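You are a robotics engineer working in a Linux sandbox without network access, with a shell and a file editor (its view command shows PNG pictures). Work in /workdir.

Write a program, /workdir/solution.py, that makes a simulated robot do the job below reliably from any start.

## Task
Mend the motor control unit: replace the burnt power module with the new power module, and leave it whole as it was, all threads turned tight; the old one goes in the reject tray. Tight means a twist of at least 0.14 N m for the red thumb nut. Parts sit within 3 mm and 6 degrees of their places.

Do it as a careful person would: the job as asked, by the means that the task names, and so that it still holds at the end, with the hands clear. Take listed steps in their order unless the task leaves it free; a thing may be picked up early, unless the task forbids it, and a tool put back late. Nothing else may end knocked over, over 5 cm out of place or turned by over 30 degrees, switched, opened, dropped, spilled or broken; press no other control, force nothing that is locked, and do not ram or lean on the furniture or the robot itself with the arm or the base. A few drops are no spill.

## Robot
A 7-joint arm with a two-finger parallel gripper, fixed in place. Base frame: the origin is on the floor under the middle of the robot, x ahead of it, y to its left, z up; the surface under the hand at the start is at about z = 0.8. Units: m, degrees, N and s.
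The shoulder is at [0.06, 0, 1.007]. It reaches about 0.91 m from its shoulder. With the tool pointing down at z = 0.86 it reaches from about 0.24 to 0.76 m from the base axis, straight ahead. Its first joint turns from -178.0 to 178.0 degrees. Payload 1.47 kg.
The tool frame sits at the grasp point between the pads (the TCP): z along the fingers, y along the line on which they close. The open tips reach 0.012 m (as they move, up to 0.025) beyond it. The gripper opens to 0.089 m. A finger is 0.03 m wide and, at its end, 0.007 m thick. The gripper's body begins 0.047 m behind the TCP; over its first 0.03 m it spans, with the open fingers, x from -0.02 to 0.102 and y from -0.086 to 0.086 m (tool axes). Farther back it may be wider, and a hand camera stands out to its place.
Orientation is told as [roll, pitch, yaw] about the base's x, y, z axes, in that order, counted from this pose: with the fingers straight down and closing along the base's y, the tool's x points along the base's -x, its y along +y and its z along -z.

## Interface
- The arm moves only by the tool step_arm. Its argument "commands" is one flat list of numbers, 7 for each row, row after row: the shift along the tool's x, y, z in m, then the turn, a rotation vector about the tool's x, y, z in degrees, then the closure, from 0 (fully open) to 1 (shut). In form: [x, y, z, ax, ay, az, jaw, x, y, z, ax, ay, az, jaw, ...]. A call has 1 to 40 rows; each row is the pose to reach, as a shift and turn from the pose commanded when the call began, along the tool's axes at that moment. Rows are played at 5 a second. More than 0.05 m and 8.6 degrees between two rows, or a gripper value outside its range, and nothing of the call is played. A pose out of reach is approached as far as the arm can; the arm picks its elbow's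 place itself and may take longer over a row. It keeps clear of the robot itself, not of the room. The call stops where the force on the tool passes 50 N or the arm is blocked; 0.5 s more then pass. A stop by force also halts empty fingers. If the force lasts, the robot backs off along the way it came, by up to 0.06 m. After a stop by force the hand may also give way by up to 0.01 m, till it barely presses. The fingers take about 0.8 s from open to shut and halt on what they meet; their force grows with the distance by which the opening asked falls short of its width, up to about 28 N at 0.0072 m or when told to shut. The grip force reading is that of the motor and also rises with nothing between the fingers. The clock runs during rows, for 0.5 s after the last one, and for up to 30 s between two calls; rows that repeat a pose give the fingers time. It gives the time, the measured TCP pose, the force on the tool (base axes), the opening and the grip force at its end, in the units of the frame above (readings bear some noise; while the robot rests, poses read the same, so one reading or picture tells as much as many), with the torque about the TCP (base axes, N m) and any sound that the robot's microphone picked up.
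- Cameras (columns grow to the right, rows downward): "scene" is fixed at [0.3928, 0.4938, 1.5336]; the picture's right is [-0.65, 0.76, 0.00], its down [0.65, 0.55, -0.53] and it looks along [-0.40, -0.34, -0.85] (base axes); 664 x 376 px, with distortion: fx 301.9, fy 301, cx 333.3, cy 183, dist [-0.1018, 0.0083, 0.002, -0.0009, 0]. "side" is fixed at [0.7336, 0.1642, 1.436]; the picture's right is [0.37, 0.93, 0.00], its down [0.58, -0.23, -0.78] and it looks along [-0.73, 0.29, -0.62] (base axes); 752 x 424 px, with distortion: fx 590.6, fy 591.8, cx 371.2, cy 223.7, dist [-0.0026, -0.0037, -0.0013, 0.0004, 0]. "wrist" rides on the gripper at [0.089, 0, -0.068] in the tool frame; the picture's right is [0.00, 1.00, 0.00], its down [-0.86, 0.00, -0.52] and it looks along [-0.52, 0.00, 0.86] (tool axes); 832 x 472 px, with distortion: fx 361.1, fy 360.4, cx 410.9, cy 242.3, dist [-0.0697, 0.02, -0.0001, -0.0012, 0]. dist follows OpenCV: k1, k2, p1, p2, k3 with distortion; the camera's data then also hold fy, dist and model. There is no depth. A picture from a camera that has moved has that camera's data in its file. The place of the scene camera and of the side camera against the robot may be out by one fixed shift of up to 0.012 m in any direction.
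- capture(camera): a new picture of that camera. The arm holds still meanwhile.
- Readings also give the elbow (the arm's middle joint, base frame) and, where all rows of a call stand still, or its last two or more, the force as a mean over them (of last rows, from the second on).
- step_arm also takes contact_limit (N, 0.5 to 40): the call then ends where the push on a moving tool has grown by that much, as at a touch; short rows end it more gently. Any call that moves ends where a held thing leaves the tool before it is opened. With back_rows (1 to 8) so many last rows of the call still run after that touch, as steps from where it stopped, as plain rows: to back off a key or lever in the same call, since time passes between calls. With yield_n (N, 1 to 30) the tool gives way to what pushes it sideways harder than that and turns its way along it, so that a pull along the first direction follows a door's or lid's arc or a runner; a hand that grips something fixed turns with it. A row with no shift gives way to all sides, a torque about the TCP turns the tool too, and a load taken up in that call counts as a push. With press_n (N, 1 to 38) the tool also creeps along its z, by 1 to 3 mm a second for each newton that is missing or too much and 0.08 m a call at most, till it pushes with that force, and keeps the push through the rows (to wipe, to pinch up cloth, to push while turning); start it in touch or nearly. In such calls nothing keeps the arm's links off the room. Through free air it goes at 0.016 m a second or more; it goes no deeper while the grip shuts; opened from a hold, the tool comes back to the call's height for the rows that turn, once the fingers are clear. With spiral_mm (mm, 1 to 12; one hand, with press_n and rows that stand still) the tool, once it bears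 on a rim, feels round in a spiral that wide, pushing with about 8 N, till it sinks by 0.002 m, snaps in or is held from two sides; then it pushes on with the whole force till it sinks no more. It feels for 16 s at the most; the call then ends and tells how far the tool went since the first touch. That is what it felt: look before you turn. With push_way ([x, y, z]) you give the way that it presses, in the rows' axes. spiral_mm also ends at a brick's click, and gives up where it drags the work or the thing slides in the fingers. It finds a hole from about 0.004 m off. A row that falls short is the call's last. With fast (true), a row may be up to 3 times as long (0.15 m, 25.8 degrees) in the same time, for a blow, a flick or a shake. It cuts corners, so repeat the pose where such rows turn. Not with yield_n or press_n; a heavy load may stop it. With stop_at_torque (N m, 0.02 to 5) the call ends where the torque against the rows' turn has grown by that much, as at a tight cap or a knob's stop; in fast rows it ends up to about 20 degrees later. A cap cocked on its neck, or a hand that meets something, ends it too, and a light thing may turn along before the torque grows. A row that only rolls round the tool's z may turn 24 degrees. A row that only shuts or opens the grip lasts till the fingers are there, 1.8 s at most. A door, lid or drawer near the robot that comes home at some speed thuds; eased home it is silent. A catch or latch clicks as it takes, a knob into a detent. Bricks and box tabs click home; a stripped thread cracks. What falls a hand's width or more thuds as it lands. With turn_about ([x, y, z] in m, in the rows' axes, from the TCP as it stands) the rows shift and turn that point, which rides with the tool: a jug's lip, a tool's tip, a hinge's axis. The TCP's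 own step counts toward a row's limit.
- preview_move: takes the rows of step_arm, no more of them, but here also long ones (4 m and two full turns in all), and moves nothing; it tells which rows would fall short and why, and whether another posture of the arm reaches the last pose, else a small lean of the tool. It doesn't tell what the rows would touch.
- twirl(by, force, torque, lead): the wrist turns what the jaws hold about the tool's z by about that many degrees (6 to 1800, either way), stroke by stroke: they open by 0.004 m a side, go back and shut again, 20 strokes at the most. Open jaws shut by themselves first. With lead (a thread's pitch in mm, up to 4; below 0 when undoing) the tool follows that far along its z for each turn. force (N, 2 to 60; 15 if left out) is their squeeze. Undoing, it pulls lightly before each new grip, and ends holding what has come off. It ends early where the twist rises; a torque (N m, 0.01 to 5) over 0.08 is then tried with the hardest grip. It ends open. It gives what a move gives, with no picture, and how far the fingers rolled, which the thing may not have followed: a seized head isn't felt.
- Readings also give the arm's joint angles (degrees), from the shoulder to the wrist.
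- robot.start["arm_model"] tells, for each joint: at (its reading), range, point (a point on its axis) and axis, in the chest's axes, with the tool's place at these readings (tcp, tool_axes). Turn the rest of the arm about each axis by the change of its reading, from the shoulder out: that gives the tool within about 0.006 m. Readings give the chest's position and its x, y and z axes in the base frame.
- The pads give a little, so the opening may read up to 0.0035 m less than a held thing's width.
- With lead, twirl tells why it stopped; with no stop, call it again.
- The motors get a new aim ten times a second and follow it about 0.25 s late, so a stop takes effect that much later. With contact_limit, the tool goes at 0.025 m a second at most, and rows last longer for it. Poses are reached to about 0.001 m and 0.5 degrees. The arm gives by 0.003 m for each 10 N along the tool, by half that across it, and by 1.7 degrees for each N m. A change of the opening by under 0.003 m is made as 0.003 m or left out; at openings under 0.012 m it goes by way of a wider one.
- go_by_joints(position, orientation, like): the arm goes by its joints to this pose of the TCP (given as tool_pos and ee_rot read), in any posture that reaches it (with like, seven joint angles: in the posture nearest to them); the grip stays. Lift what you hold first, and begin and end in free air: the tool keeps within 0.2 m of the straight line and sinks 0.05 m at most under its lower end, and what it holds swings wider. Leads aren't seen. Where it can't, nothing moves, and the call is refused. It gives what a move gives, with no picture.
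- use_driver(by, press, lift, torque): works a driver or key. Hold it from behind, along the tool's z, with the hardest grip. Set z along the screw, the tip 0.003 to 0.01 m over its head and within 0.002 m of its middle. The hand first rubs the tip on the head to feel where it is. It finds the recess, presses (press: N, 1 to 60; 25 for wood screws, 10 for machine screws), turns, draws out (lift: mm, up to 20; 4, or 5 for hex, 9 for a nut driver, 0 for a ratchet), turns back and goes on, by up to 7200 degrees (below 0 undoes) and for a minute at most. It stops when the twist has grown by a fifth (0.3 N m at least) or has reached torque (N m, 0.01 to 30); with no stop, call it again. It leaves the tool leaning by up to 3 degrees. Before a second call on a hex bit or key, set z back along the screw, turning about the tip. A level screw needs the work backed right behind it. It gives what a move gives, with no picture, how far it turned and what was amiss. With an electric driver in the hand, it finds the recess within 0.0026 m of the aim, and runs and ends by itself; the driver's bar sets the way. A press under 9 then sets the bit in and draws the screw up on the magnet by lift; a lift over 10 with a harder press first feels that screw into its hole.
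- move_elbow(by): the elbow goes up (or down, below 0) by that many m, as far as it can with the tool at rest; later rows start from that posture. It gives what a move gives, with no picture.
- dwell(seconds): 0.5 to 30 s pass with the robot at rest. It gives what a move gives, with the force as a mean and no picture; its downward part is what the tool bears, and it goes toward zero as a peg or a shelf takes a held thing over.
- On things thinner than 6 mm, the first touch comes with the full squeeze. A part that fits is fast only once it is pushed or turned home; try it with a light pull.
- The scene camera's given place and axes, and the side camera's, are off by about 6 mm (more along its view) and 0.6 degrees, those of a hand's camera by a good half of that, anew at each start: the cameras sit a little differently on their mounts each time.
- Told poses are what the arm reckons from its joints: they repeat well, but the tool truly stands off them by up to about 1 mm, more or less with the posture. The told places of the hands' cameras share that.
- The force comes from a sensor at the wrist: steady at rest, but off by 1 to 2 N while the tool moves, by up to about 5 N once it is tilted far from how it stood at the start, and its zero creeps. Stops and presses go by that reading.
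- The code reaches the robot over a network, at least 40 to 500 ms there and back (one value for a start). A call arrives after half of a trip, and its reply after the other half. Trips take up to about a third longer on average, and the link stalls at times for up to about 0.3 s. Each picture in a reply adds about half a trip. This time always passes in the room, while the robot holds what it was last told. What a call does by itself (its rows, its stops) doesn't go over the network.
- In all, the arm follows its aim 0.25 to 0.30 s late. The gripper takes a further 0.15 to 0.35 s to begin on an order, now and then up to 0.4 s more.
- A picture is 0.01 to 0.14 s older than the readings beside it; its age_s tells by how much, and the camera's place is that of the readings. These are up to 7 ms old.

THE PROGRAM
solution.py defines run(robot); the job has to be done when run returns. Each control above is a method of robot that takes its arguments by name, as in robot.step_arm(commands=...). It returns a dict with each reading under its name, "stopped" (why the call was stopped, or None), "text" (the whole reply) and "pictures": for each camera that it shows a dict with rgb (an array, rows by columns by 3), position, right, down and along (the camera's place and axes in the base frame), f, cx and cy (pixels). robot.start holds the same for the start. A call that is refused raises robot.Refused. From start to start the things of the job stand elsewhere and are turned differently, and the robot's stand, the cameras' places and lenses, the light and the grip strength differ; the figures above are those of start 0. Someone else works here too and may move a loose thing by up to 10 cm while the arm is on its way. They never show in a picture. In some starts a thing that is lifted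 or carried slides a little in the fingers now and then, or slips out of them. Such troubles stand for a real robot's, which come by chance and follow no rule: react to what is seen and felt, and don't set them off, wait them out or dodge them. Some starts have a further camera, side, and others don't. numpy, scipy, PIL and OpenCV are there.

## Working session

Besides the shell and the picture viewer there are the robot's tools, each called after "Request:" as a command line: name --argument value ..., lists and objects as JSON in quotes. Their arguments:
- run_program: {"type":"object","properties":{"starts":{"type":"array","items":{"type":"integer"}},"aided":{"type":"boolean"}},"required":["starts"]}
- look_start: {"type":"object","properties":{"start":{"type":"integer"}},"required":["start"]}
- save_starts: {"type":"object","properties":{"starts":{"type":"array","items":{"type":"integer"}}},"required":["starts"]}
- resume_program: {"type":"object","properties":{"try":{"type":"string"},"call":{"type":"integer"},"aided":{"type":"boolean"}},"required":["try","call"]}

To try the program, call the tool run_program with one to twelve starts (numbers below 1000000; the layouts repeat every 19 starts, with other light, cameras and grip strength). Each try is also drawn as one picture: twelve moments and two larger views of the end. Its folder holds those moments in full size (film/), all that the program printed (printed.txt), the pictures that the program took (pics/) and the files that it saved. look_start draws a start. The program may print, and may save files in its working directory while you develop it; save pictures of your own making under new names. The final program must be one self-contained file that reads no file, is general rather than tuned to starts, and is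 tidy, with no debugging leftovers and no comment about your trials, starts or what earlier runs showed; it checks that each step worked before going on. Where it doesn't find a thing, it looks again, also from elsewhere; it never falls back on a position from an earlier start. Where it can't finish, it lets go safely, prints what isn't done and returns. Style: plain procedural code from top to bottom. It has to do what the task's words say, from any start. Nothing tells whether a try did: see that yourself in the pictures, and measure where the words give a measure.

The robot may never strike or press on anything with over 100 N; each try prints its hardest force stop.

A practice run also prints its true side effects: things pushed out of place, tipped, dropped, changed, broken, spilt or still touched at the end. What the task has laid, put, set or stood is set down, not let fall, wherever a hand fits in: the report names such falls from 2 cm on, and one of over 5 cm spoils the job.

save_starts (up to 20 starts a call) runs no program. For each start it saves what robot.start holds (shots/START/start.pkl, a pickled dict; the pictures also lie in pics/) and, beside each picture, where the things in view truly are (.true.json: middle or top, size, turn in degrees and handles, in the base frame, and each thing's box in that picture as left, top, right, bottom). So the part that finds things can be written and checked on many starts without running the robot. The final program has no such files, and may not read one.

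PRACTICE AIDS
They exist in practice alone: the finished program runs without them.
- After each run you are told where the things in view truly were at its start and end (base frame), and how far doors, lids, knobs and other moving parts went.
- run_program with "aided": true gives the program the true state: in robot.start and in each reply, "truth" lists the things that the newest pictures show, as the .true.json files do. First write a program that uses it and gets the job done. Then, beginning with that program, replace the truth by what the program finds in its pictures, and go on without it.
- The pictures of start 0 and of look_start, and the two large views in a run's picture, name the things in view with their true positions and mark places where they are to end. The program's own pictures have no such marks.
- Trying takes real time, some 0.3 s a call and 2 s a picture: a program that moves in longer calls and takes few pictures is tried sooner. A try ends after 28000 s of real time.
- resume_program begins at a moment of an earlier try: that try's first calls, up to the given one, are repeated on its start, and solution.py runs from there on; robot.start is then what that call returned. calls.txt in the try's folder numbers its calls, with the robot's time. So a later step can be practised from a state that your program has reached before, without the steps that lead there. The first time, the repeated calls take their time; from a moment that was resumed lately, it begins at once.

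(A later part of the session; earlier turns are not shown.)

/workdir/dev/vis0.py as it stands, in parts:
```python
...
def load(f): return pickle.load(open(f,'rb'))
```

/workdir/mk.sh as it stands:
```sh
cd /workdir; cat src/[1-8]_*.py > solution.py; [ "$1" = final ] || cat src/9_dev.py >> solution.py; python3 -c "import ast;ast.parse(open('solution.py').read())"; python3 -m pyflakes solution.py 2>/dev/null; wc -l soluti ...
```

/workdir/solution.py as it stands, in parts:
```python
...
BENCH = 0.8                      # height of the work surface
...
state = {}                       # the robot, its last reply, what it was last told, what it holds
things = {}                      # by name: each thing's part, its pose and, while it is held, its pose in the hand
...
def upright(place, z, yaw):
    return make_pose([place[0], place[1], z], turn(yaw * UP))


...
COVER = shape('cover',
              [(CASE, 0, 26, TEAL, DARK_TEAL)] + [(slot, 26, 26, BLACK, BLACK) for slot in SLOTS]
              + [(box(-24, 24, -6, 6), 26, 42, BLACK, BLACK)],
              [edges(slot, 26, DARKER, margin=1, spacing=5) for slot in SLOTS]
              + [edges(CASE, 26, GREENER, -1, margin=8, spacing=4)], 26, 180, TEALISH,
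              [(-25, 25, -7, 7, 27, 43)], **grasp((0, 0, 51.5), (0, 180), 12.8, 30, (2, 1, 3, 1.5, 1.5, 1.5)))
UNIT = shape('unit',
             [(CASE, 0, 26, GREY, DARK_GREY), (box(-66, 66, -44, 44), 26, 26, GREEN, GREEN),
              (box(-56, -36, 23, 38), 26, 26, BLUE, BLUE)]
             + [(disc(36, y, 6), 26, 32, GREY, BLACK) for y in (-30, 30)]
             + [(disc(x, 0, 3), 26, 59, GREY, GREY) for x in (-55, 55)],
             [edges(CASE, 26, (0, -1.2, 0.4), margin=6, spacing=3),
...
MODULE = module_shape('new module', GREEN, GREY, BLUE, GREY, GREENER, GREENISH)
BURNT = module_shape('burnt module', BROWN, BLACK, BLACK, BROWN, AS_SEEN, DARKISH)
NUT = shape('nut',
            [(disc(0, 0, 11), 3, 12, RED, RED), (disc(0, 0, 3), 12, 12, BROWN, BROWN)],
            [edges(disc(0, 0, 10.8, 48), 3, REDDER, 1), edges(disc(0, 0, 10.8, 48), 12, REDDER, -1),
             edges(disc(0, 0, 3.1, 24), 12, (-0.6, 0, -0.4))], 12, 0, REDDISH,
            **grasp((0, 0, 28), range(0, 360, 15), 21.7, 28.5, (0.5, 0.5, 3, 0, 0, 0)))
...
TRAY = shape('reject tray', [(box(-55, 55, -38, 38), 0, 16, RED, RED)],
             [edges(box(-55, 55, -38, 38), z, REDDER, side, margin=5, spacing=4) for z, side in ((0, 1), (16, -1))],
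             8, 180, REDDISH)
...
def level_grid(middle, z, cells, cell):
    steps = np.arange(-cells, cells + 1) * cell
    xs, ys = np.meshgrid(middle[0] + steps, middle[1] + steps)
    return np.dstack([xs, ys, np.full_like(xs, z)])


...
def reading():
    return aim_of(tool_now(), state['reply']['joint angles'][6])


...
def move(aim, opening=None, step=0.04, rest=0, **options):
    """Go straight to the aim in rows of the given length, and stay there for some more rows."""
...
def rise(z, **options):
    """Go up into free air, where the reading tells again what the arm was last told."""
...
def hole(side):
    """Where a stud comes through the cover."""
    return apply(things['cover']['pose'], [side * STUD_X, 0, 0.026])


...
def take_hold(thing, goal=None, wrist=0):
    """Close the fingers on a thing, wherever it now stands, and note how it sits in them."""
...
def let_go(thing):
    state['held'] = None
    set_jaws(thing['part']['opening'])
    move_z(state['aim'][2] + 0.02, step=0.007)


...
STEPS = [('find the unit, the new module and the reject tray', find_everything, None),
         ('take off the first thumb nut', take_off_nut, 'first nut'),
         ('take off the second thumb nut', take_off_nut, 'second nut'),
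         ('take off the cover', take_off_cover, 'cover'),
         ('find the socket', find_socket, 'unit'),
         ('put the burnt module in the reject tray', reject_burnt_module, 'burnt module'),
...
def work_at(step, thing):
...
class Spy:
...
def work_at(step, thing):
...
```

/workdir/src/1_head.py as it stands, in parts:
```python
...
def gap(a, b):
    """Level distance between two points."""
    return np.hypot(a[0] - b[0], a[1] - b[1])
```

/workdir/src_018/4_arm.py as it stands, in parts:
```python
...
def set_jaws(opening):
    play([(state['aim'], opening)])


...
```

Request:
run_program --starts '[13,14,15,16,18,19,20,23,24,25,26,27]' --aided true

```text
start 13: the program ran to its end; ended at 658 s after 369 calls; force stops 0; side effects: none; picture: runs/020_start13/film.png
truly, at the start (base frame, m): motor control unit middle [0.323, 0.47, 0.83], turned -26.0 degrees; control unit cover middle [0.323, 0.47, 0.847], turned -26.0 degrees; power module middle [0.173, 0.482, 0.812], turned 7.0 degrees; red thumb nut middle [0.273, 0.495, 0.858], turned -26.0 degrees; red thumb nut middle [0.372, 0.446, 0.858], turned -26.0 degrees; reject tray top [0.253, 0.632, 0.802], turned -32.0 degrees; reject tray middle [0.253, 0.632, 0.808], turned -32.0 degrees; tested parts tray middle [0.11, 0.705, 0.808], turned 0.0 degrees; parts scale tare button middle [-0.023, 0.713, 0.819], slid to -0.0 (shut 0.0, open 0.002)
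truly, at the end (base frame, m): motor control unit middle [0.323, 0.468, 0.83], turned -26.0 degrees; control unit cover middle [0.322, 0.467, 0.847], turned -26.0 degrees; power module middle [0.315, 0.471, 0.828], turned -26.0 degrees; red thumb nut middle [0.273, 0.491, 0.858], turned 62.0 degrees; red thumb nut middle [0.372, 0.444, 0.858], turned -38.0 degrees; burnt power module middle [0.253, 0.633, 0.814], turned -15.0 degrees; reject tray top [0.253, 0.633, 0.802], turned -32.0 degrees; reject tray middle [0.253, 0.633, 0.808], turned -32.0 degrees; tested parts tray middle [0.11, 0.705, 0.808], turned 0.0 degrees; flux pen middle [0.171, 0.775, 0.806], turned -90.0 degrees; iron cord middle [0.422, 0.8, 0.808]; soldering iron middle [0.34, 0.873, 0.838], turned 0.0 degrees; parts scale tare button middle [-0.023, 0.713, 0.819], slid to -0.0 (shut 0.0, open 0.002); soldering tile middle [0.17, 0.86, 0.803], turned 0.0 degrees; load switch board middle [0.17, 0.864, 0.808], turned 0.0 degrees
truly, parts that move: parts scale tare button slides from 0 (shut) to 2 (open) mm: -0 at the start, -0 to -0 on the way, -0 at the end
The unit is mended and closed.

start 14: the program ran to its end; ended at 656 s after 363 calls; force stops 0; side effects: none; picture: runs/020_start14/film.png
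truly, at the start (base frame, m): motor control unit middle [0.315, 0.318, 0.83], turned 11.0 degrees; control unit cover middle [0.315, 0.318, 0.847], turned 11.0 degrees; power module middle [0.456, 0.355, 0.812], turned 95.0 degrees; red thumb nut middle [0.261, 0.307, 0.858], turned 11.0 degrees; red thumb nut middle [0.369, 0.328, 0.858], turned 11.0 degrees; reject tray top [0.346, 0.531, 0.802], turned -21.0 degrees; reject tray middle [0.346, 0.531, 0.808], turned -21.0 degrees; tested parts tray middle [0.21, 0.555, 0.808], turned 0.0 degrees; flux pen middle [0.271, 0.625, 0.806], turned -90.0 degrees; parts scale tare button middle [0.077, 0.563, 0.819], slid to -0.0 (shut 0.0, open 0.002)
truly, at the end (base frame, m): motor control unit middle [0.315, 0.317, 0.83], turned 12.0 degrees; control unit cover middle [0.316, 0.316, 0.847], turned 12.0 degrees; power module middle [0.307, 0.315, 0.828], turned 11.0 degrees; red thumb nut middle [0.261, 0.306, 0.858], turned 7.0 degrees; red thumb nut middle [0.369, 0.328, 0.858], turned 130.0 degrees; burnt power module middle [0.346, 0.53, 0.814], turned 21.0 degrees; reject tray top [0.346, 0.531, 0.802], turned -21.0 degrees; reject tray middle [0.346, 0.531, 0.808], turned -21.0 degrees; tested parts tray middle [0.21, 0.555, 0.808], turned 0.0 degrees; flux pen middle [0.271, 0.625, 0.806], turned -90.0 degrees; iron cord middle [0.522, 0.65, 0.808]; soldering iron middle [0.44, 0.723, 0.838], turned 0.0 degrees; parts scale tare button middle [0.077, 0.563, 0.819], slid to -0.0 (shut 0.0, open 0.002)
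truly, parts that move: parts scale tare button slides from 0 (shut) to 2 (open) mm: -0 at the start, -0 to -0 on the way, -0 at the end; solder reel turns from 0 (shut) to 360 (open) degrees: -0 at the start, -0 to -0 on the way, -0 at the end
The unit is mended and closed.

start 15: the program ran to its end; ended at 692 s after 360 calls; force stops 1, the hardest at 50 N; side effects: none; picture: runs/020_start15/film.png
truly, at the start (base frame, m): motor control unit middle [0.207, 0.335, 0.83], turned 52.0 degrees; control unit cover middle [0.207, 0.335, 0.847], turned 52.0 degrees; power module middle [0.381, 0.316, 0.812], turned 54.0 degrees; red thumb nut middle [0.173, 0.291, 0.858], turned 52.0 degrees; red thumb nut middle [0.24, 0.378, 0.858], turned 52.0 degrees; reject tray top [0.274, 0.486, 0.802], turned 16.0 degrees; reject tray middle [0.274, 0.486, 0.808], turned 16.0 degrees; tested parts tray middle [0.11, 0.555, 0.808], turned 0.0 degrees; flux pen middle [0.171, 0.625, 0.806], turned -90.0 degrees; iron cord middle [0.422, 0.65, 0.808]; soldering iron middle [0.34, 0.723, 0.838], turned 0.0 degrees; parts scale tare button middle [-0.023, 0.563, 0.819], slid to -0.0 (shut 0.0, open 0.002); soldering tile middle [0.17, 0.71, 0.803], turned 0.0 degrees; iron stand middle [0.34, 0.733, 0.824], turned 0.0 degrees; load switch board middle [0.17, 0.714, 0.808], turned 0.0 degrees
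truly, at the end (base frame, m): motor control unit middle [0.208, 0.335, 0.83], turned 51.0 degrees; control unit cover middle [0.208, 0.336, 0.847], turned 51.0 degrees; power module middle [0.203, 0.329, 0.828], turned 51.0 degrees; red thumb nut middle [0.173, 0.292, 0.858], turned 55.0 degrees; red thumb nut middle [0.242, 0.378, 0.858], turned 113.0 degrees; burnt power module middle [0.275, 0.486, 0.814], turned 51.0 degrees; reject tray top [0.274, 0.487, 0.802], turned 16.0 degrees; reject tray middle [0.274, 0.487, 0.808], turned 16.0 degrees; tested parts tray middle [0.11, 0.555, 0.808], turned 0.0 degrees; flux pen middle [0.171, 0.625, 0.806], turned -90.0 degrees; parts scale tare button middle [-0.023, 0.563, 0.819], slid to -0.0 (shut 0.0, open 0.002); soldering iron middle [0.34, 0.723, 0.838], turned 0.0 degrees; iron cord middle [0.422, 0.65, 0.808]; soldering tile middle [0.17, 0.71, 0.803], turned 0.0 degrees; load switch board middle [0.17, 0.714, 0.808], turned 0.0 degrees; iron stand middle [0.34, 0.733, 0.824], turned 0.0 degrees
truly, parts that move: parts scale tare button slides from 0 (shut) to 2 (open) mm: -0 at the start, -0 to -0 on the way, -0 at the end; solder reel turns from 0 (shut) to 360 (open) degrees: -0 at the start, -0 to -0 on the way, -0 at the end
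The unit is mended and closed.

start 16: the program ran to its end; ended at 613 s after 360 calls; force stops 0; side effects: none; picture: runs/020_start16/film.png
truly, at the start (base frame, m): motor control unit middle [0.348, 0.414, 0.83], turned -16.0 degrees; control unit cover middle [0.348, 0.414, 0.847], turned -16.0 degrees; power module middle [0.5, 0.31, 0.812], turned -157.0 degrees; red thumb nut middle [0.295, 0.43, 0.858], turned -16.0 degrees; red thumb nut middle [0.401, 0.398, 0.858], turned -16.0 degrees; reject tray top [0.367, 0.534, 0.802], turned -1.0 degrees; parts scale tare button middle [0.077, 0.563, 0.819], slid to -0.0 (shut 0.0, open 0.002); parts scale middle [0.035, 0.625, 0.809], turned 0.0 degrees; tested parts tray middle [0.21, 0.555, 0.808], turned 0.0 degrees; mini speaker middle [-0.213, 0.625, 0.805], turned 5.0 degrees; amplifier board middle [-0.255, 0.653, 0.804], turned 4.0 degrees; carrier board middle [-0.211, 0.71, 0.815], turned 2.0 degrees
truly, at the end (base frame, m): motor control unit middle [0.348, 0.412, 0.83], turned -16.0 degrees; control unit cover middle [0.348, 0.411, 0.847], turned -17.0 degrees; power module middle [0.341, 0.414, 0.828], turned -16.0 degrees; red thumb nut middle [0.295, 0.427, 0.858], turned 87.0 degrees; red thumb nut middle [0.401, 0.396, 0.858], turned 128.0 degrees; burnt power module middle [0.367, 0.535, 0.814], turned -13.0 degrees; reject tray top [0.367, 0.534, 0.802], turned -1.0 degrees; reject tray middle [0.367, 0.534, 0.808], turned -1.0 degrees; tested parts tray middle [0.21, 0.555, 0.808], turned 0.0 degrees; flux pen middle [0.271, 0.625, 0.806], turned -90.0 degrees; parts scale tare button middle [0.077, 0.563, 0.819], slid to -0.0 (shut 0.0, open 0.002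); soldering tile middle [0.27, 0.71, 0.803], turned 0.0 degrees; load switch board middle [0.27, 0.714, 0.808], turned 0.0 degrees; soldering iron middle [0.44, 0.723, 0.838], turned 0.0 degrees; iron cord middle [0.522, 0.65, 0.808]; parts scale middle [0.035, 0.625, 0.809], turned 0.0 degrees
truly, parts that move: parts scale tare button slides from 0 (shut) to 2 (open) mm: -0 at the start, -0 to -0 on the way, -0 at the end; solder reel turns from 0 (shut) to 360 (open) degrees: -0 at the start, -0 to -0 on the way, -0 at the end
The unit is mended and closed.

start 18: the program ran to its end; ended at 627 s after 370 calls; force stops 0; side effects: none; picture: runs/020_start18/film.png
truly, at the start (base frame, m): motor control unit middle [0.262, 0.434, 0.83], turned -19.0 degrees; control unit cover middle [0.262, 0.434, 0.847], turned -19.0 degrees; power module middle [0.481, 0.364, 0.812], turned -114.0 degrees; red thumb nut middle [0.21, 0.452, 0.858], turned -19.0 degrees; red thumb nut middle [0.314, 0.416, 0.858], turned -19.0 degrees; reject tray top [0.303, 0.614, 0.802], turned 9.0 degrees
truly, at the end (base frame, m): motor control unit middle [0.261, 0.433, 0.83], turned -19.0 degrees; control unit cover middle [0.26, 0.434, 0.847], turned -19.0 degrees; power module middle [0.254, 0.436, 0.828], turned -19.0 degrees; red thumb nut middle [0.209, 0.451, 0.858], turned -31.0 degrees; red thumb nut middle [0.313, 0.416, 0.858], turned 6.0 degrees; burnt power module middle [0.303, 0.614, 0.814], turned -17.0 degrees; reject tray top [0.303, 0.615, 0.802], turned 9.0 degrees; reject tray middle [0.303, 0.615, 0.808], turned 9.0 degrees; tested parts tray middle [0.16, 0.655, 0.808], turned 0.0 degrees; parts scale tare button middle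 [0.027, 0.663, 0.819], slid to -0.0 (shut 0.0, open 0.002); flux pen middle [0.221, 0.725, 0.806], turned -90.0 degrees; parts scale middle [-0.015, 0.725, 0.809], turned 0.0 degrees; soldering tile middle [0.22, 0.81, 0.803], turned 0.0 degrees; load switch board middle [0.22, 0.814, 0.808], turned 0.0 degrees; soldering iron middle [0.39, 0.823, 0.838], turned 0.0 degrees
truly, parts that move: parts scale tare button slides from 0 (shut) to 2 (open) mm: -0 at the start, -0 to -0 on the way, -0 at the end; solder reel turns from 0 (shut) to 360 (open) degrees: -0 at the start, -0 to -0 on the way, -0 at the end
The unit is mended and closed.

start 19: the program ran to its end; ended at 618 s after 359 calls; force stops 0; side effects: none; picture: runs/020_start19/film.png
truly, at the start (base frame, m): motor control unit middle [0.17, 0.436, 0.83], turned 48.0 degrees; control unit cover middle [0.17, 0.436, 0.847], turned 48.0 degrees; power module middle [0.305, 0.366, 0.812], turned -101.0 degrees; red thumb nut middle [0.134, 0.395, 0.858], turned 48.0 degrees; red thumb nut middle [0.207, 0.477, 0.858], turned 48.0 degrees; reject tray top [0.247, 0.603, 0.802], turned -19.0 degrees; parts scale tare button middle [-0.023, 0.663, 0.819], slid to -0.0 (shut 0.0, open 0.002)
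truly, at the end (base frame, m): motor control unit middle [0.17, 0.435, 0.83], turned 48.0 degrees; control unit cover middle [0.171, 0.436, 0.847], turned 48.0 degrees; power module middle [0.165, 0.429, 0.828], turned 49.0 degrees; red thumb nut middle [0.134, 0.394, 0.858], turned 136.0 degrees; red thumb nut middle [0.207, 0.476, 0.858], turned 38.0 degrees; burnt power module middle [0.246, 0.603, 0.814], turned 44.0 degrees; reject tray top [0.247, 0.603, 0.802], turned -19.0 degrees; reject tray middle [0.247, 0.603, 0.808], turned -19.0 degrees; tested parts tray middle [0.11, 0.655, 0.808], turned 0.0 degrees; flux pen middle [0.171, 0.725, 0.806], turned -90.0 degrees; parts scale tare button middle [-0.023, 0.663, 0.819], slid to -0.0 (shut 0.0, open 0.002); soldering tile middle [0.17, 0.81, 0.803], turned 0.0 degrees; iron cord middle [0.422, 0.75, 0.808]; parts scale middle [-0.065, 0.725, 0.809], turned 0.0 degrees
truly, parts that move: parts scale tare button slides from 0 (shut) to 2 (open) mm: -0 at the start, -0 to -0 on the way, -0 at the end
The unit is mended and closed.

start 20: the program ran to its end; ended at 666 s after 364 calls; force stops 0; side effects: none; picture: runs/020_start20/film.png
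truly, at the start (base frame, m): motor control unit middle [0.335, 0.527, 0.83], turned 20.0 degrees; control unit cover middle [0.335, 0.527, 0.847], turned 20.0 degrees; power module middle [0.425, 0.405, 0.812], turned -111.0 degrees; red thumb nut middle [0.283, 0.507, 0.858], turned 20.0 degrees; red thumb nut middle [0.386, 0.546, 0.858], turned 20.0 degrees; reject tray top [0.526, 0.51, 0.802], turned -4.0 degrees; reject tray middle [0.526, 0.51, 0.808], turned -4.0 degrees; tested parts tray middle [0.21, 0.705, 0.808], turned 0.0 degrees
truly, at the end (base frame, m): motor control unit middle [0.333, 0.526, 0.83], turned 20.0 degrees; control unit cover middle [0.333, 0.527, 0.847], turned 21.0 degrees; power module middle [0.325, 0.524, 0.828], turned 20.0 degrees; red thumb nut middle [0.281, 0.507, 0.858], turned 135.0 degrees; red thumb nut middle [0.385, 0.546, 0.858], turned -26.0 degrees; burnt power module middle [0.525, 0.512, 0.814], turned 5.0 degrees; reject tray top [0.526, 0.511, 0.802], turned -4.0 degrees; reject tray middle [0.526, 0.511, 0.808], turned -4.0 degrees; tested parts tray middle [0.21, 0.705, 0.808], turned 0.0 degrees; flux pen middle [0.271, 0.775, 0.806], turned -90.0 degrees; iron cord middle [0.522, 0.8, 0.808]; soldering iron middle [0.44, 0.873, 0.838], turned 0.0 degrees; soldering tile middle [0.27, 0.86, 0.803], turned 0.0 degrees; load switch board middle [0.27, 0.864, 0.808], turned 0.0 degrees; parts scale tare button middle [0.077, 0.713, 0.819], slid to -0.0 (shut 0.0, open 0.002); iron stand middle [0.44, 0.883, 0.824], turned 0.0 degrees
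truly, parts that move: parts scale tare button slides from 0 (shut) to 2 (open) mm: -0 at the start, -0 to -0 on the way, -0 at the end; solder reel turns from 0 (shut) to 360 (open) degrees: -0 at the start, -0 to -0 on the way, -0 at the end
The unit is mended and closed.

start 23: the program ran to its end; ended at 735 s after 369 calls; force stops 0; side effects: none; picture: runs/020_start23/film.png
truly, at the start (base frame, m): motor control unit middle [0.237, 0.472, 0.83], turned 7.0 degrees; control unit cover middle [0.237, 0.472, 0.847], turned 7.0 degrees; power module middle [0.52, 0.432, 0.812], turned 106.0 degrees; red thumb nut middle [0.182, 0.466, 0.858], turned 7.0 degrees; red thumb nut middle [0.291, 0.479, 0.858], turned 7.0 degrees; reject tray top [0.41, 0.646, 0.802], turned -16.0 degrees; parts scale tare button middle [0.127, 0.713, 0.819], slid to -0.0 (shut 0.0, open 0.002)
truly, at the end (base frame, m): motor control unit middle [0.236, 0.472, 0.83], turned 7.0 degrees; control unit cover middle [0.235, 0.473, 0.847], turned 7.0 degrees; power module middle [0.228, 0.471, 0.828], turned 6.0 degrees; red thumb nut middle [0.181, 0.466, 0.858], turned 122.0 degrees; red thumb nut middle [0.291, 0.479, 0.858], turned 131.0 degrees; burnt power module middle [0.406, 0.642, 0.814], turned -3.0 degrees; reject tray top [0.41, 0.646, 0.802], turned -16.0 degrees; reject tray middle [0.41, 0.646, 0.808], turned -16.0 degrees; tested parts tray middle [0.26, 0.705, 0.808], turned 0.0 degrees; parts scale tare button middle [0.127, 0.713, 0.819], slid to -0.0 (shut 0.0, open 0.002); flux pen middle [0.321, 0.775, 0.806], turned -90.0 degrees; parts scale middle [0.085, 0.775, 0.809], turned 0.0 degrees; soldering tile middle [0.32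, 0.86, 0.803], turned 0.0 degrees; load switch board middle [0.32, 0.864, 0.808], turned 0.0 degrees
truly, parts that move: parts scale tare button slides from 0 (shut) to 2 (open) mm: -0 at the start, -0 to -0 on the way, -0 at the end; solder reel turns from 0 (shut) to 360 (open) degrees: -0 at the start, -0 to -0 on the way, -0 at the end
The unit is mended and closed.

start 24: the program ran to its end; ended at 753 s after 370 calls; force stops 0; side effects: none; picture: runs/020_start24/film.png
truly, at the start (base frame, m): motor control unit middle [0.371, 0.38, 0.83], turned 8.0 degrees; control unit cover middle [0.371, 0.38, 0.847], turned 8.0 degrees; power module middle [0.509, 0.322, 0.812], turned -124.0 degrees; red thumb nut middle [0.317, 0.372, 0.858], turned 8.0 degrees; red thumb nut middle [0.426, 0.388, 0.858], turned 8.0 degrees; reject tray top [0.567, 0.431, 0.802], turned 108.0 degrees
truly, at the end (base frame, m): motor control unit middle [0.372, 0.381, 0.83], turned 8.0 degrees; control unit cover middle [0.372, 0.382, 0.847], turned 8.0 degrees; power module middle [0.364, 0.38, 0.828], turned 8.0 degrees; red thumb nut middle [0.317, 0.374, 0.858], turned 5.0 degrees; red thumb nut middle [0.426, 0.389, 0.858], turned 89.0 degrees; burnt power module middle [0.567, 0.432, 0.814], turned -3.0 degrees; reject tray top [0.567, 0.431, 0.802], turned 108.0 degrees; reject tray middle [0.567, 0.431, 0.808], turned 108.0 degrees; tested parts tray middle [0.26, 0.605, 0.808], turned 0.0 degrees; flux pen middle [0.321, 0.675, 0.806], turned -90.0 degrees; iron cord middle [0.572, 0.7, 0.808]; soldering iron middle [0.49, 0.773, 0.838], turned 0.0 degrees; parts scale tare button middle [0.127, 0.613, 0.819], slid to -0.0 (shut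 0.0, open 0.002); soldering tile middle [0.32, 0.76, 0.803], turned 0.0 degrees; load switch board middle [0.32, 0.764, 0.808], turned 0.0 degrees
truly, parts that move: parts scale tare button slides from 0 (shut) to 2 (open) mm: -0 at the start, -0 to -0 on the way, -0 at the end; solder reel turns from 0 (shut) to 360 (open) degrees: -0 at the start, -0 to -0 on the way, -0 at the end
The unit is mended and closed.

start 25: the program ran to its end; ended at 627 s after 353 calls; force stops 0; side effects: none; picture: runs/020_start25/film.png
truly, at the start (base frame, m): motor control unit middle [0.337, 0.436, 0.83], turned 8.0 degrees; control unit cover middle [0.337, 0.436, 0.847], turned 8.0 degrees; power module middle [0.488, 0.38, 0.812], turned 37.0 degrees; red thumb nut middle [0.283, 0.428, 0.858], turned 8.0 degrees; red thumb nut middle [0.391, 0.444, 0.858], turned 8.0 degrees; reject tray top [0.467, 0.641, 0.802], turned 24.0 degrees
truly, at the end (base frame, m): motor control unit middle [0.337, 0.435, 0.83], turned 9.0 degrees; control unit cover middle [0.338, 0.435, 0.847], turned 8.0 degrees; power module middle [0.329, 0.434, 0.828], turned 9.0 degrees; red thumb nut middle [0.283, 0.427, 0.858], turned 118.0 degrees; red thumb nut middle [0.392, 0.443, 0.858], turned -6.0 degrees; burnt power module middle [0.463, 0.638, 0.814], turned 5.0 degrees; reject tray top [0.467, 0.642, 0.802], turned 24.0 degrees; reject tray middle [0.467, 0.642, 0.808], turned 24.0 degrees; tested parts tray middle [0.31, 0.655, 0.808], turned 0.0 degrees; flux pen middle [0.371, 0.725, 0.806], turned -90.0 degrees; parts scale tare button middle [0.177, 0.663, 0.819], slid to -0.0 (shut 0.0, open 0.002); soldering tile middle [0.37, 0.81,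 0.803], turned 0.0 degrees; load switch board middle [0.37, 0.814, 0.808], turned 0.0 degrees; soldering iron middle [0.54, 0.823, 0.838], turned 0.0 degrees; parts scale middle [0.135, 0.725, 0.809], turned 0.0 degrees; iron cord middle [0.622, 0.75, 0.808]
truly, parts that move: parts scale tare button slides from 0 (shut) to 2 (open) mm: -0 at the start, -0 to -0 on the way, -0 at the end; solder reel turns from 0 (shut) to 360 (open) degrees: -0 at the start, -0 to -0 on the way, -0 at the end
The unit is mended and closed.

start 26: the program ran to its end; ended at 756 s after 355 calls; force stops 0; side effects: none; picture: runs/020_start26/film.png
truly, at the start (base frame, m): motor control unit middle [0.311, 0.333, 0.83], turned 40.0 degrees; control unit cover middle [0.311, 0.333, 0.847], turned 40.0 degrees; power module middle [0.565, 0.25, 0.812], turned -85.0 degrees; red thumb nut middle [0.269, 0.298, 0.858], turned 40.0 degrees; red thumb nut middle [0.354, 0.368, 0.858], turned 40.0 degrees; reject tray top [0.409, 0.525, 0.802], turned 3.0 degrees
truly, at the end (base frame, m): motor control unit middle [0.312, 0.332, 0.83], turned 40.0 degrees; control unit cover middle [0.312, 0.332, 0.847], turned 40.0 degrees; power module middle [0.305, 0.327, 0.828], turned 39.0 degrees; red thumb nut middle [0.269, 0.297, 0.858], turned -13.0 degrees; red thumb nut middle [0.354, 0.367, 0.858], turned 146.0 degrees; burnt power module middle [0.408, 0.525, 0.814], turned 42.0 degrees; reject tray top [0.409, 0.525, 0.802], turned 3.0 degrees; reject tray middle [0.409, 0.525, 0.808], turned 3.0 degrees; tested parts tray middle [0.26, 0.555, 0.808], turned 0.0 degrees; flux pen middle [0.321, 0.625, 0.806], turned -90.0 degrees; parts scale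 tare button middle [0.127, 0.563, 0.819], slid to -0.0 (shut 0.0, open 0.002); soldering iron middle [0.49, 0.723, 0.838], turned 0.0 degrees; soldering tile middle [0.32, 0.71, 0.803], turned 0.0 degrees; load switch board middle [0.32, 0.714, 0.808], turned 0.0 degrees; iron cord middle [0.572, 0.65, 0.808]; parts scale middle [0.085, 0.625, 0.809], turned 0.0 degrees
truly, parts that move: solder reel turns from 0 (shut) to 360 (open) degrees: -0 at the start, -0 to -0 on the way, -0 at the end; parts scale tare button slides from 0 (shut) to 2 (open) mm: -0 at the start, -0 to -0 on the way, -0 at the end
The unit is mended and closed.

start 27: the program ran to its end; ended at 709 s after 385 calls; force stops 0; side effects: none; picture: runs/020_start27/film.png
truly, at the start (base frame, m): motor control unit middle [0.295, 0.411, 0.83], turned -42.0 degrees; control unit cover middle [0.295, 0.411, 0.847], turned -42.0 degrees; power module middle [0.473, 0.331, 0.812], turned 154.0 degrees; red thumb nut middle [0.254, 0.448, 0.858], turned -42.0 degrees; red thumb nut middle [0.336, 0.374, 0.858], turned -42.0 degrees; reject tray top [0.413, 0.579, 0.802], turned 15.0 degrees
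truly, at the end (base frame, m): motor control unit middle [0.294, 0.411, 0.83], turned -42.0 degrees; control unit cover middle [0.294, 0.411, 0.847], turned -42.0 degrees; power module middle [0.288, 0.416, 0.828], turned -42.0 degrees; red thumb nut middle [0.253, 0.448, 0.858], turned 59.0 degrees; red thumb nut middle [0.335, 0.374, 0.858], turned -18.0 degrees; burnt power module middle [0.413, 0.579, 0.814], turned -45.0 degrees; reject tray top [0.413, 0.579, 0.802], turned 15.0 degrees; tested parts tray middle [0.26, 0.605, 0.808], turned 0.0 degrees; parts scale tare button middle [0.127, 0.613, 0.819], slid to -0.0 (shut 0.0, open 0.002); reject tray middle [0.413, 0.579, 0.808], turned 15.0 degrees; flux pen middle [0.321, 0.675, 0.806], turned -90.0 degrees; parts scale middle [0.085, 0.675, 0.809], turned 0.0 degrees; soldering tile middle [0.32, 0.76, 0.803], turned 0.0 degrees; load switch board middle [0.32, 0.764, 0.808], turned 0.0 degrees; soldering iron middle [0.49, 0.773, 0.838], turned 0.0 degrees; solder reel middle [0.215, 0.835, 0.84], turned to -0.0 degrees (shut 0.0, open 360.0)
truly, parts that move: parts scale tare button slides from 0 (shut) to 2 (open) mm: -0 at the start, -0 to -0 on the way, -0 at the end; solder reel turns from 0 (shut) to 360 (open) degrees: -0 at the start, -0 to -0 on the way, -0 at the end
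The unit is mended and closed.
```

```bash
cd /workdir && python3 ev.py 020
```

```text
020_start13 Tz858.7 | Tz858.0 | 248:no-nut | 251:no-nut || tw .14 .16 .19 .26 .2 z852.2 / .2 .18 .13 .25 .17 z852.4 || Flat 13@207
020_start14 Tz858.7 | Tz858.0 || tw .12 .07 .2 .12 .3 .25 z851.8 / .02 .17 .2 .23 .09 .21 z852.0 || Flat 18@208
020_start15 Tz858.6 | Tz858.0 || tw .12 .09 .15 .06 .18 .21 .28 z851.3 / .18 .21 .21 .28 .2 z851.8 || Flat 6@319
020_start16 Tz858.0 | Tz858.0 || tw .21 .23 .17 .19 .17 z852.2 / .13 .14 .26 .28 .24 z852.2 || Flat 17@206
020_start18 Tz858.7 | Tz858.7 || tw .2 .17 .01 .14 .14 .19 .18 .18 z851.9 / .03 .14 .17 .14 .16 .22 .26 .15 .14 .1 .22 .19 .24 z852.2 || Flat 12@213
020_start19 Tz858.0 | Tz858.7 || tw .2 .22 .11 .22 .11 z851.9 / .12 .14 .14 .23 .17 .2 .19 z851.8 || Flat 4@317
020_start20 Tz858.0 | Tz858.7 || tw .09 .06 .16 .25 .12 .18 .04 .16 .21 .2 z852.2 / .17 .22 .2 .17 .1 .2 z852.2 || Flat 20@207
020_start23 Tz858.0 | Tz858.0 | 203:again plug_in_new_module || tw .13 .22 .2 .2 .15 z852.2 / .02 .19 .09 .33 .13 .25 z852.2 || Flat 5@273
020_start24 Tz858.7 | Tz858.0 || tw .11 .13 .19 .19 .15 .15 .18 z852.2 / .1 .11 .14 .1 .13 .2 .12 .07 .24 .23 z852.0 || Flat 13@210
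020_start25 Tz858.0 | Tz858.6 || tw .21 .14 .21 .19 .15 z852.3 / .08 .21 .25 .22 .13 z852.4 || Flat 10@205
020_start26 Tz858.7 | Tz858.0 || tw .11 .11 .22 .31 .27 z851.9 / .2 .19 .25 .27 .14 z851.6 || Flat 5@312
020_start27 Tz858.6 | Tz858.0 | 207:again plug_in_new_module | 215:no-new | 218:no-new || tw .07 .24 .23 .13 .32 z852.2 / .04 .1 .09 .19 .05 .24 .28 z852.4 || Flat 15@236
```

```bash
cd /workdir && sed -n '/^\[20[2]\]/,/^\[213\]/p' runs/020_start15/log.txt | cut -c1-250; grep -h "press<plug" runs/019*/log.txt runs/020*/log.txt | awk '{print $1,$6,$12,$13,$14,$21,$22}' | tr '\n' ';'; echo; grep -h "press<put" runs/019*/log.txt runs/020*/log.txt | cut -c1-150; grep -h -A1 "touch_down<put_on_cover" runs/019*/log.txt runs/020*/log.txt | grep '\*' | awk '{print $3}' | tr '\n' ' '; echo;  grep -h -A1 "touch_down<plug" runs/019*/log.txt runs/020*/log.txt | grep '\*' | awk '{print $3}' | tr '\n' ' '; echo;  grep -h -A1 "touch_down<start" runs/019*/log.txt runs/020*/log.txt | grep '\*' | awk '{print $3}' | tr '\n' ' '
```

```text
[202] lift<plug_in_new_module 378.6 (376.0 318.2 848.7) r 0.0 0.0 -36.8 F 0.3 -0.7 -0.6 Tz 0.01 w 0.0219 j7 -94.5
[203] lift<plug_in_new_module 380.6 (375.8 318.0 916.7) r 0.0 0.0 -36.8 F -0.4 -0.7 0.0 Tz 0.0 w 0.0219 j7 -98.4
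[204] travel<plug_in_new_module 382.8 (197.1 331.2 916.1) r 0.0 0.0 -38.2 F 0.0 -0.6 -0.1 Tz 0.0 w 0.0219 j7 -87.3
[205] PIC plug_in_new_module<logged
  * slide 0.0 (-5.4 -0.0 37.1) [1.0, 1.0, 0.0] (201.3 328.4 879.4) y51.6 t0.1 ERR(0.3 -0.6 -0.3) y-0 tt0
  * recognise unit sc0.77 [0.95] (206.9 334.6 800.0) y51.8 t0.0 ERR(-0.1 -0.4 -0.5) y-0 tt0
[206] settle<plug_in_new_module 385.1 (197.3 331.6 866.1) r 0.0 0.0 -38.1 F -0.1 -0.3 -0.1 Tz 0.01 w 0.0219 j7 -85.2
[207] touch_down<plug_in_new_module 387.1 (197.7 330.5 857.0) r 0.0 0.0 -38.1 F 0.4 -0.2 -0.1 Tz 0.02 w 0.0219 j7 -84.8 stopped in row 7: TOUCH
[208] touch_down<plug_in_new_module 388.4 (197.9 330.9 856.7) r 0.0 0.0 -38.2 F 0.2 -1.0 -0.4 Tz 0.01 w 0.0219 j7 -84.7 stopped in row 3: TOUCH
  * touch_down +2.1
[209] press<plug_in_new_module 397.6 (198.8 330.3 852.7) r -0.4 0.8 -38.0 F -0.5 -0.9 -0.1 Tz 0.01 w 0.0219 j7 -85.6 the tool went since the first touch: [0.0007, -0.0007, -0.0012] heard: snap stopped in row 15: it sank and bears again, or is held fr
[210] set_jaws<let_go 399.1 (198.8 330.3 852.7) r -0.3 0.9 -38.0 F -0.1 -0.3 -0.1 Tz 0.01 w 0.036 j7 -85.6
[211] let_go<release 400.5 (198.9 330.6 872.8) r -0.3 0.9 -38.0 F 0.0 -0.5 0.1 Tz 0.0 w 0.036 j7 -86.7
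== STEP put_on_cover at call 211
[212] rise<travel 401.5 (198.4 330.4 904.8) r -0.2 0.9 -38.1 F -0.1 -0.3 0.1 Tz 0.0 w 0.036 j7 -87.7
[213] travel<view_from_above 403.3 (207.5 334.3 910.8) r 0.1 0.4 -38.8 F 0.1 -0.3 0.2 Tz 0.0 w 0.0887 j7 -86.7
[205] 852.2) -4.4 -11.5 24.5 heard: snap;[248] 854.5) -1.0 -0.6 2.6 the tool;[249] 851.3) -8.5 -13.5 35.9 heard: snap;[211] 852.6) -4.0 -9.7 24.7  ;[212] 851.1) -6.5 -16.5 35.1 heard: snap;[215] 853.4) -7.6 -7.9 25.1  ;[216] 851.1) -11.7 -13.0 35.9 heard: snap;[214] 852.7) -7.5 -10.9 24.3  ;[215] 851.5) -11.1 -16.3 35.5 heard: snap;[208] 852.0) -6.5 -9.8 24.3 heard: snap;[201] 853.5) -8.1 -9.1 24.9  ;[202] 852.5) -11.5 -13.0 35.4 heard: snap;[209] 854.2) -2.0 -9.4 25.8  ;[210] 852.2) -3.8 -16.6 34.7 heard: snap;[206] 853.3) 0.0 1.0 8.1 the tool;[207] 851.2) -6.9 -11.6 37.6 heard: snap;[207] 853.9) -0.8 0.0 2.2 the tool;[208] 851.1) -13.0 -12.2 37.9 heard: snap;[209] 852.7) -0.5 -0.9 -0.1 the tool;[205] 853.4) -5.7 -8.2 24.4  ;[206] 851.0) -9.3 -14.3 38.0 heard: snap;[213] 853.0) -4.6 -11.1 24.4 heard: snap;[208] 852.5) 0.4 -1.4 -2.1 the tool;[206] 852.7) -3.1 -10.9 23.8  ;[207] 850.8) -6.3 -19.1 38.6 heard: snap;[223] 851.8) 0.8 0.5 -0.1 the tool;[210] 852.4) -7.7 -10.0 24.7 heard: snap;[205] 852.8) -6.1 -8.5 24.1 heard: snap;[205] 853.0) 0.0 0.1 0.5 the tool;[236] 852.7) -6.3 -14.0 25.6 heard: snap;
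[235] press<put_on_cover 399.1 (323.2 469.6 881.4) r -0.2 0.1 154.1 F -0.5 -0.3 3.3 Tz -0.01 w 0.0129 j7 92.6
[236] press<put_on_cover 415.9 (323.0 467.2 880.3) r -0.1 0.5 154.7 F 1.5 0.6 6.0 Tz 0.01 w 0.0132 j7 92.2 the tool went since the first touch: [-0.00
[238] press<put_on_cover 416.3 (315.6 316.0 878.2) r 0.0 -0.1 -168.8 F -0.9 2.2 4.7 Tz 0.11 w 0.0127 j7 38.1
[237] press<put_on_cover 469.5 (371.7 380.7 877.6) r -0.3 0.2 -171.6 F -1.5 -2.6 4.9 Tz -0.12 w 0.0132 j7 51.5
-0.1 +0.0 +0.2 -0.1 -0.1 +0.4 +0.2 +0.5 +4.0 +6.3 -0.3 +0.0 +0.1 +0.2 -0.0 +0.2 +7.6 +0.3 +0.5 +0.3 
-0.5 +3.5 +1.1 -0.4 -0.0 -0.4 +0.0 +0.0 +3.9 +4.2 +2.1 +0.0 -0.3 +4.7 -0.8 +4.4 +1.7 -0.2 +3.0 -0.4 
-0.5 -0.4 -0.5 -0.3 +0.2 +0.4 -0.3 -0.4 -0.4 -0.1 +0.3 +0.2 -0.2 +0.1 -0.0 +0.1 -0.3 +0.0 +0.5 +0.1 -0.3 -0.2 -0.5 +0.2 -0.6 -0.0 -0.3 -0.1 -0.3 -0.0 -0.5 -0.5 +0.1 +0.2 -0.0 +0.0 +0.4 +0.4 +0.1 +0.0 
```

```bash
cd /workdir && cat > res.sh <<'EOF'
# usage: res.sh RUN STATECALL extra.py
cd /workdir; bash mk.sh >/dev/null
python3 - "$@" <<'PY'
import sys,pickle,zlib,base64
run,call,extra=sys.argv[1:4]
d=pickle.load(open(f'runs/{run}/s{int(call):03d}.pkl','rb'))
if 'bench' in d['state']:
    g,r=d['state']['bench']; d['state']['bench']=(g[130,130],(r*1000).round().astype('uint8'))
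blob=base64.b64encode(zlib.compress(pickle.dumps(d))).decode()
open('solution.py','a').write(f'''
import zlib, base64
def restore(robot):
    d = pickle.loads(zlib.decompress(base64.b64decode("{blob}")))
    parts = {{p['name']: p for p in (COVER, UNIT, MODULE, BURNT, NUT, TRAY)}}
    state.update(d['state']); things.update({{k: dict(t, part=parts[t['part']]) for k, t in d['things'].items()}})
    m, r = state['bench']; state['bench'] = level_grid(m, BENCH, 130, 0.004), r / 1000
    state['robot'] = Spy(robot); state['held'] = None
    state['reply'] = state['robot'].dwell(seconds=0.5)
    if np.linalg.norm(reading()[:3] - state['aim'][:3]) > 0.002: state['aim'] = reading()
def steps(a, b=10):
    for _, step, name in STEPS[a:b]: work_at(step, things.get(name))
'''+open(extra).read())
PY
EOF
mkdir -p x; cat > x/break.py <<'EOF'
def run(robot):
    restore(robot)
    rise(0.92)
    for name, side in (('first nut', -1), ('second nut', 1)):
        nut = things[name]; nut.update(on_unit=True, pose=upright(hole(side), 0.852, 0))
        take_hold(nut); state['held'] = None
        tw = []
        for k in range(26):
            move(state['aim'] + [0, 0, 0, 0.7, 0, 0], rest=2)
            tw.append(state['reply']['wrist_torque'][2])
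        print(name, tw)
        let_go(nut)
EOF
ls runs/020_start24/s*.pkl | tr '\n' ' '; tail -3 runs/020_start24/calls.txt; tail -8 runs/020_start24/log.txt | cut -c1-150; bash res.sh 020_start24 $(ls runs/020_start24/s*.pkl | tail -1 | sed 's/.*s\([0-9]*\).pkl/\1/') x/break.py
```

```text
runs/020_start24/s000.pkl runs/020_start24/s019.pkl runs/020_start24/s082.pkl runs/020_start24/s140.pkl runs/020_start24/s157.pkl runs/020_start24/s160.pkl runs/020_start24/s189.pkl runs/020_start24/s215.pkl runs/020_start24/s244.pkl runs/020_start24/s302.pkl 368 750.2 s step_arm
369 751.3 s step_arm
370 753.0 s step_arm
[365] feel_twist<tighten 745.5 (426.1 389.0 880.1) r 0.1 0.2 -172.7 F -1.3 0.1 0.7 Tz 0.23 w 0.0216 j7 44.1
  * tighten 0.2 z852.0
[366] set_jaws<let_go 747.1 (426.1 388.9 880.0) r 0.1 0.3 -172.9 F -1.2 0.7 0.1 Tz -0.03 w 0.0288 j7 44.2
[367] let_go<put_on_nut 748.6 (426.5 389.1 899.6) r 0.1 0.3 -172.9 F -1.4 0.3 0.4 Tz -0.03 w 0.0288 j7 43.8
[368] set_jaws<clear_hands 750.2 (426.0 389.4 899.8) r 0.1 0.3 -172.9 F -1.2 0.5 0.5 Tz -0.03 w 0.0428 j7 43.8
[369] rise<clear_hands 751.3 (425.7 389.2 915.0) r 0.1 0.3 -172.9 F -1.1 0.6 0.6 Tz -0.04 w 0.0428 j7 43.5
[370] travel<clear_hands 753.0 (425.5 389.2 1020.0) r 0.1 0.3 -172.9 F -1.2 0.5 0.2 Tz -0.04 w 0.0428 j7 42.3
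cpu 16.486817857000002
```

Request:
resume_program --try "020_start24" --call 367 --aided true

```text
start 24: the program ran to its end; ended at 863 s after 76 calls; force stops 0; side effects: none; picture: runs/021_start24/film.png
truly, at the start (base frame, m): motor control unit middle [0.371, 0.38, 0.83], turned 8.0 degrees; control unit cover middle [0.371, 0.38, 0.847], turned 8.0 degrees; power module middle [0.509, 0.322, 0.812], turned -124.0 degrees; red thumb nut middle [0.317, 0.372, 0.858], turned 8.0 degrees; red thumb nut middle [0.426, 0.388, 0.858], turned 8.0 degrees; reject tray top [0.567, 0.431, 0.802], turned 108.0 degrees
truly, at the end (base frame, m): motor control unit middle [0.372, 0.382, 0.83], turned 8.0 degrees; control unit cover middle [0.371, 0.383, 0.847], turned 8.0 degrees; power module middle [0.364, 0.38, 0.828], turned 8.0 degrees; red thumb nut middle [0.317, 0.374, 0.858], turned 17.0 degrees; red thumb nut middle [0.426, 0.39, 0.858], turned 91.0 degrees; burnt power module middle [0.567, 0.432, 0.814], turned -3.0 degrees; reject tray top [0.567, 0.431, 0.802], turned 108.0 degrees; reject tray middle [0.567, 0.431, 0.808], turned 108.0 degrees; tested parts tray middle [0.26, 0.605, 0.808], turned 0.0 degrees; flux pen middle [0.321, 0.675, 0.806], turned -90.0 degrees; iron cord middle [0.572, 0.7, 0.808]; soldering iron middle [0.49, 0.773, 0.838], turned 0.0 degrees; parts scale tare button middle [0.127, 0.613, 0.819], slid to -0.0 (shut 0.0, open 0.002); soldering tile middle [0.32, 0.76, 0.803], turned 0.0 degrees; load switch board middle [0.32, 0.764, 0.808], turned 0.0 degrees; iron stand middle [0.49, 0.783, 0.824], turned 0.0 degrees
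truly, parts that move: parts scale tare button slides from 0 (shut) to 2 (open) mm: -0 at the start, -0 to -0 on the way, -0 at the end; solder reel turns from 0 (shut) to 360 (open) degrees: -0 at the start, -0 to -0 on the way, -0 at the end
first nut [-0.14, -0.22, -0.13, -0.07, -0.1, -0.17, -0.07, -0.1, -0.19, -0.09, -0.18, -0.15, -0.21, -0.07, -0.07, -0.14, -0.01, 0.02, -0.09, -0.13, -0.11, -0.12, -0.1, -0.12, -0.04, -0.11]
second nut [-0.15, -0.21, -0.08, -0.15, -0.04, -0.18, -0.21, -0.16, -0.09, -0.09, -0.1, -0.14, -0.16, -0.14, -0.17, -0.15, -0.1, -0.1, -0.06, -0.17, -0.15, -0.27, -0.27, -0.16, -0.11, -0.15]
```

```bash
cd /workdir && cat > x/curve.py <<'EOF'
def nutyaw(robot):
    r = robot.capture(camera='wrist')
    t = min([t for t in r['truth'] if t['name'] == 'red thumb nut'], key=lambda t: gap(t['centre'], state['aim']))
    return t['yaw']
def tz(robot, n=8):
    v = [robot.dwell(seconds=0.5)['wrist_torque'][2] for _ in range(n)]
    return '%.3f+-%.2f' % (np.mean(v), np.std(v))
def run(robot):
    restore(robot)
    rise(0.92)
    nut = things['second nut']; nut.update(on_unit=True, pose=upright(hole(1), 0.852, 0))
    take_hold(nut); state['held'] = None
    set_jaws(NUT['opening']); print('zero', tz(robot)); set_jaws(0); print('shut', tz(robot), nutyaw(robot), state['reply']['grasp_force'])
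    a = 0
    for by in [4] * 6 + [8] * 8 + [-8] * 5 + [-4] * 16:
        move(state['aim'] + [0, 0, 0, by, 0, 0], rest=1); a += by
        print(a, nutyaw(robot), tz(robot), end=' | ')
    set_jaws(NUT['opening']); print('zero', tz(robot), nutyaw(robot))
    let_go(nut)
EOF
bash res.sh 020_start24 302 x/curve.py
```

```text
(no output)
```

Request:
resume_program --try "020_start24" --call 367 --aided true

```text
start 24: the program ran to its end; ended at 1264 s after 391 calls; force stops 0; side effects: none; picture: runs/022_start24/film.png
truly, at the start (base frame, m): motor control unit middle [0.371, 0.38, 0.83], turned 8.0 degrees; control unit cover middle [0.371, 0.38, 0.847], turned 8.0 degrees; power module middle [0.509, 0.322, 0.812], turned -124.0 degrees; red thumb nut middle [0.317, 0.372, 0.858], turned 8.0 degrees; red thumb nut middle [0.426, 0.388, 0.858], turned 8.0 degrees; reject tray top [0.567, 0.431, 0.802], turned 108.0 degrees
truly, at the end (base frame, m): motor control unit middle [0.371, 0.382, 0.83], turned 8.0 degrees; control unit cover middle [0.371, 0.383, 0.847], turned 8.0 degrees; red thumb nut middle [0.317, 0.374, 0.858], turned 5.0 degrees; red thumb nut middle [0.426, 0.39, 0.858], turned 90.0 degrees; burnt power module middle [0.567, 0.432, 0.814], turned -3.0 degrees; reject tray top [0.567, 0.431, 0.802], turned 108.0 degrees; reject tray middle [0.567, 0.431, 0.808], turned 108.0 degrees; tested parts tray middle [0.26, 0.605, 0.808], turned 0.0 degrees; flux pen middle [0.321, 0.675, 0.806], turned -90.0 degrees; iron cord middle [0.572, 0.7, 0.808]; soldering iron middle [0.49, 0.773, 0.838], turned 0.0 degrees; parts scale tare button middle [0.127, 0.613, 0.819], slid to -0.0 (shut 0.0, open 0.002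); soldering tile middle [0.32, 0.76, 0.803], turned 0.0 degrees; load switch board middle [0.32, 0.764, 0.808], turned 0.0 degrees; iron stand middle [0.49, 0.783, 0.824], turned 0.0 degrees
truly, parts that move: parts scale tare button slides from 0 (shut) to 2 (open) mm: -0 at the start, -0 to -0 on the way, -0 at the end
zero -0.030+-0.00
shut -0.011+-0.06 89.0 27.9
4 89.0 0.065+-0.08 | 8 89.0 0.003+-0.07 | 12 89.0 0.001+-0.07 | 16 90.0 -0.124+-0.08 | 20 93.0 -0.048+-0.05 | 24 97.0 -0.111+-0.05 | 32 105.0 -0.044+-0.04 | 40 113.0 -0.031+-0.01 | 48 121.0 -0.055+-0.00 | 56 129.0 -0.033+-0.01 | 64 137.0 -0.040+-0.00 | 72 145.0 -0.026+-0.01 | 80 153.0 -0.045+-0.01 | 88 161.0 -0.042+-0.00 | 80 153.0 -0.041+-0.00 | 72 146.0 -0.050+-0.00 | 64 138.0 -0.051+-0.01 | 56 130.0 -0.048+-0.00 | 48 122.0 -0.049+-0.00 | 44 118.0 -0.042+-0.00 | 40 114.0 -0.034+-0.00 | 36 110.0 -0.020+-0.02 | 32 107.0 -0.011+-0.05 | 28 103.0 -0.030+-0.06 | 24 100.0 -0.017+-0.05 | 20 97.0 -0.005+-0.08 | 16 94.0 -0.035+-0.08 | 12 93.0 -0.010+-0.05 | 8 91.0 0.053+-0.06 | 4 90.0 0.049+-0.08 | 0 90.0 -0.039+-0.08 | -4 90.0 -0.117+-0.06 | -8 90.0 -0.053+-0.07 | -12 90.0 -0.012+-0.09 | -16 90.0 0.002+-0.08 | zero -0.040+-0.00 90.0
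```

```bash
cd /workdir && cat > x/curve2.py <<'EOF'
def nutyaw(robot):
    r = robot.capture(camera='wrist')
    t = min([t for t in r['truth'] if t['name'] == 'red thumb nut'], key=lambda t: gap(t['centre'], state['aim']))
    return t['yaw']
def run(robot):
    restore(robot)
    nut = things['first nut']
    take_hold(nut); state['held'] = None
    set_jaws(NUT['opening']); zero = state['reply']['wrist_torque'][2]; set_jaws(0); y0 = nutyaw(robot); print('start', y0, 'zero', zero)
    o = []
    for k in range(14):
        move(state['aim'] + [0, 0, 0, 4, 0, 0]); t = state['reply']['wrist_torque'][2] - zero
        o.append('%d:%.2f' % (nutyaw(robot) - y0, t))
    print('undo', *o)
    import collections
    tab = collections.defaultdict(list)
    for cyc in range(6):
        for k in range(18):
            move(state['aim'] - [0, 0, 0, 4, 0, 0]); t = state['reply']['wrist_torque'][2] - zero
            tab[int((nutyaw(robot) - y0) // 3 * 3)].append(t)
        print('end', nutyaw(robot) - y0, end=' ')
        move(state['aim'] + [0, 0, 0, 72, 0, 0]); print('back', nutyaw(robot) - y0, end='; ')
    print()
    for k in sorted(tab): print(k, len(tab[k]), '%.3f+-%.2f' % (np.mean(tab[k]), np.std(tab[k])), end=' | ')
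    for _ in range(2):
        move(state['aim'] - [0, 0, 0, 90, 0, 0]); print('fast', nutyaw(robot) - y0)
    set_jaws(NUT['opening'])
    for _ in range(2):
        r = robot.twirl(by=120, force=60, torque=0.4); print('twirl', nutyaw(robot) - y0, r['text'].split('\n')[-3:])
    state['reply'] = r; state['aim'] = reading()
    let_go(nut)
EOF
bash res.sh 020_start24 19 x/curve2.py
```

```text
(no output)
```

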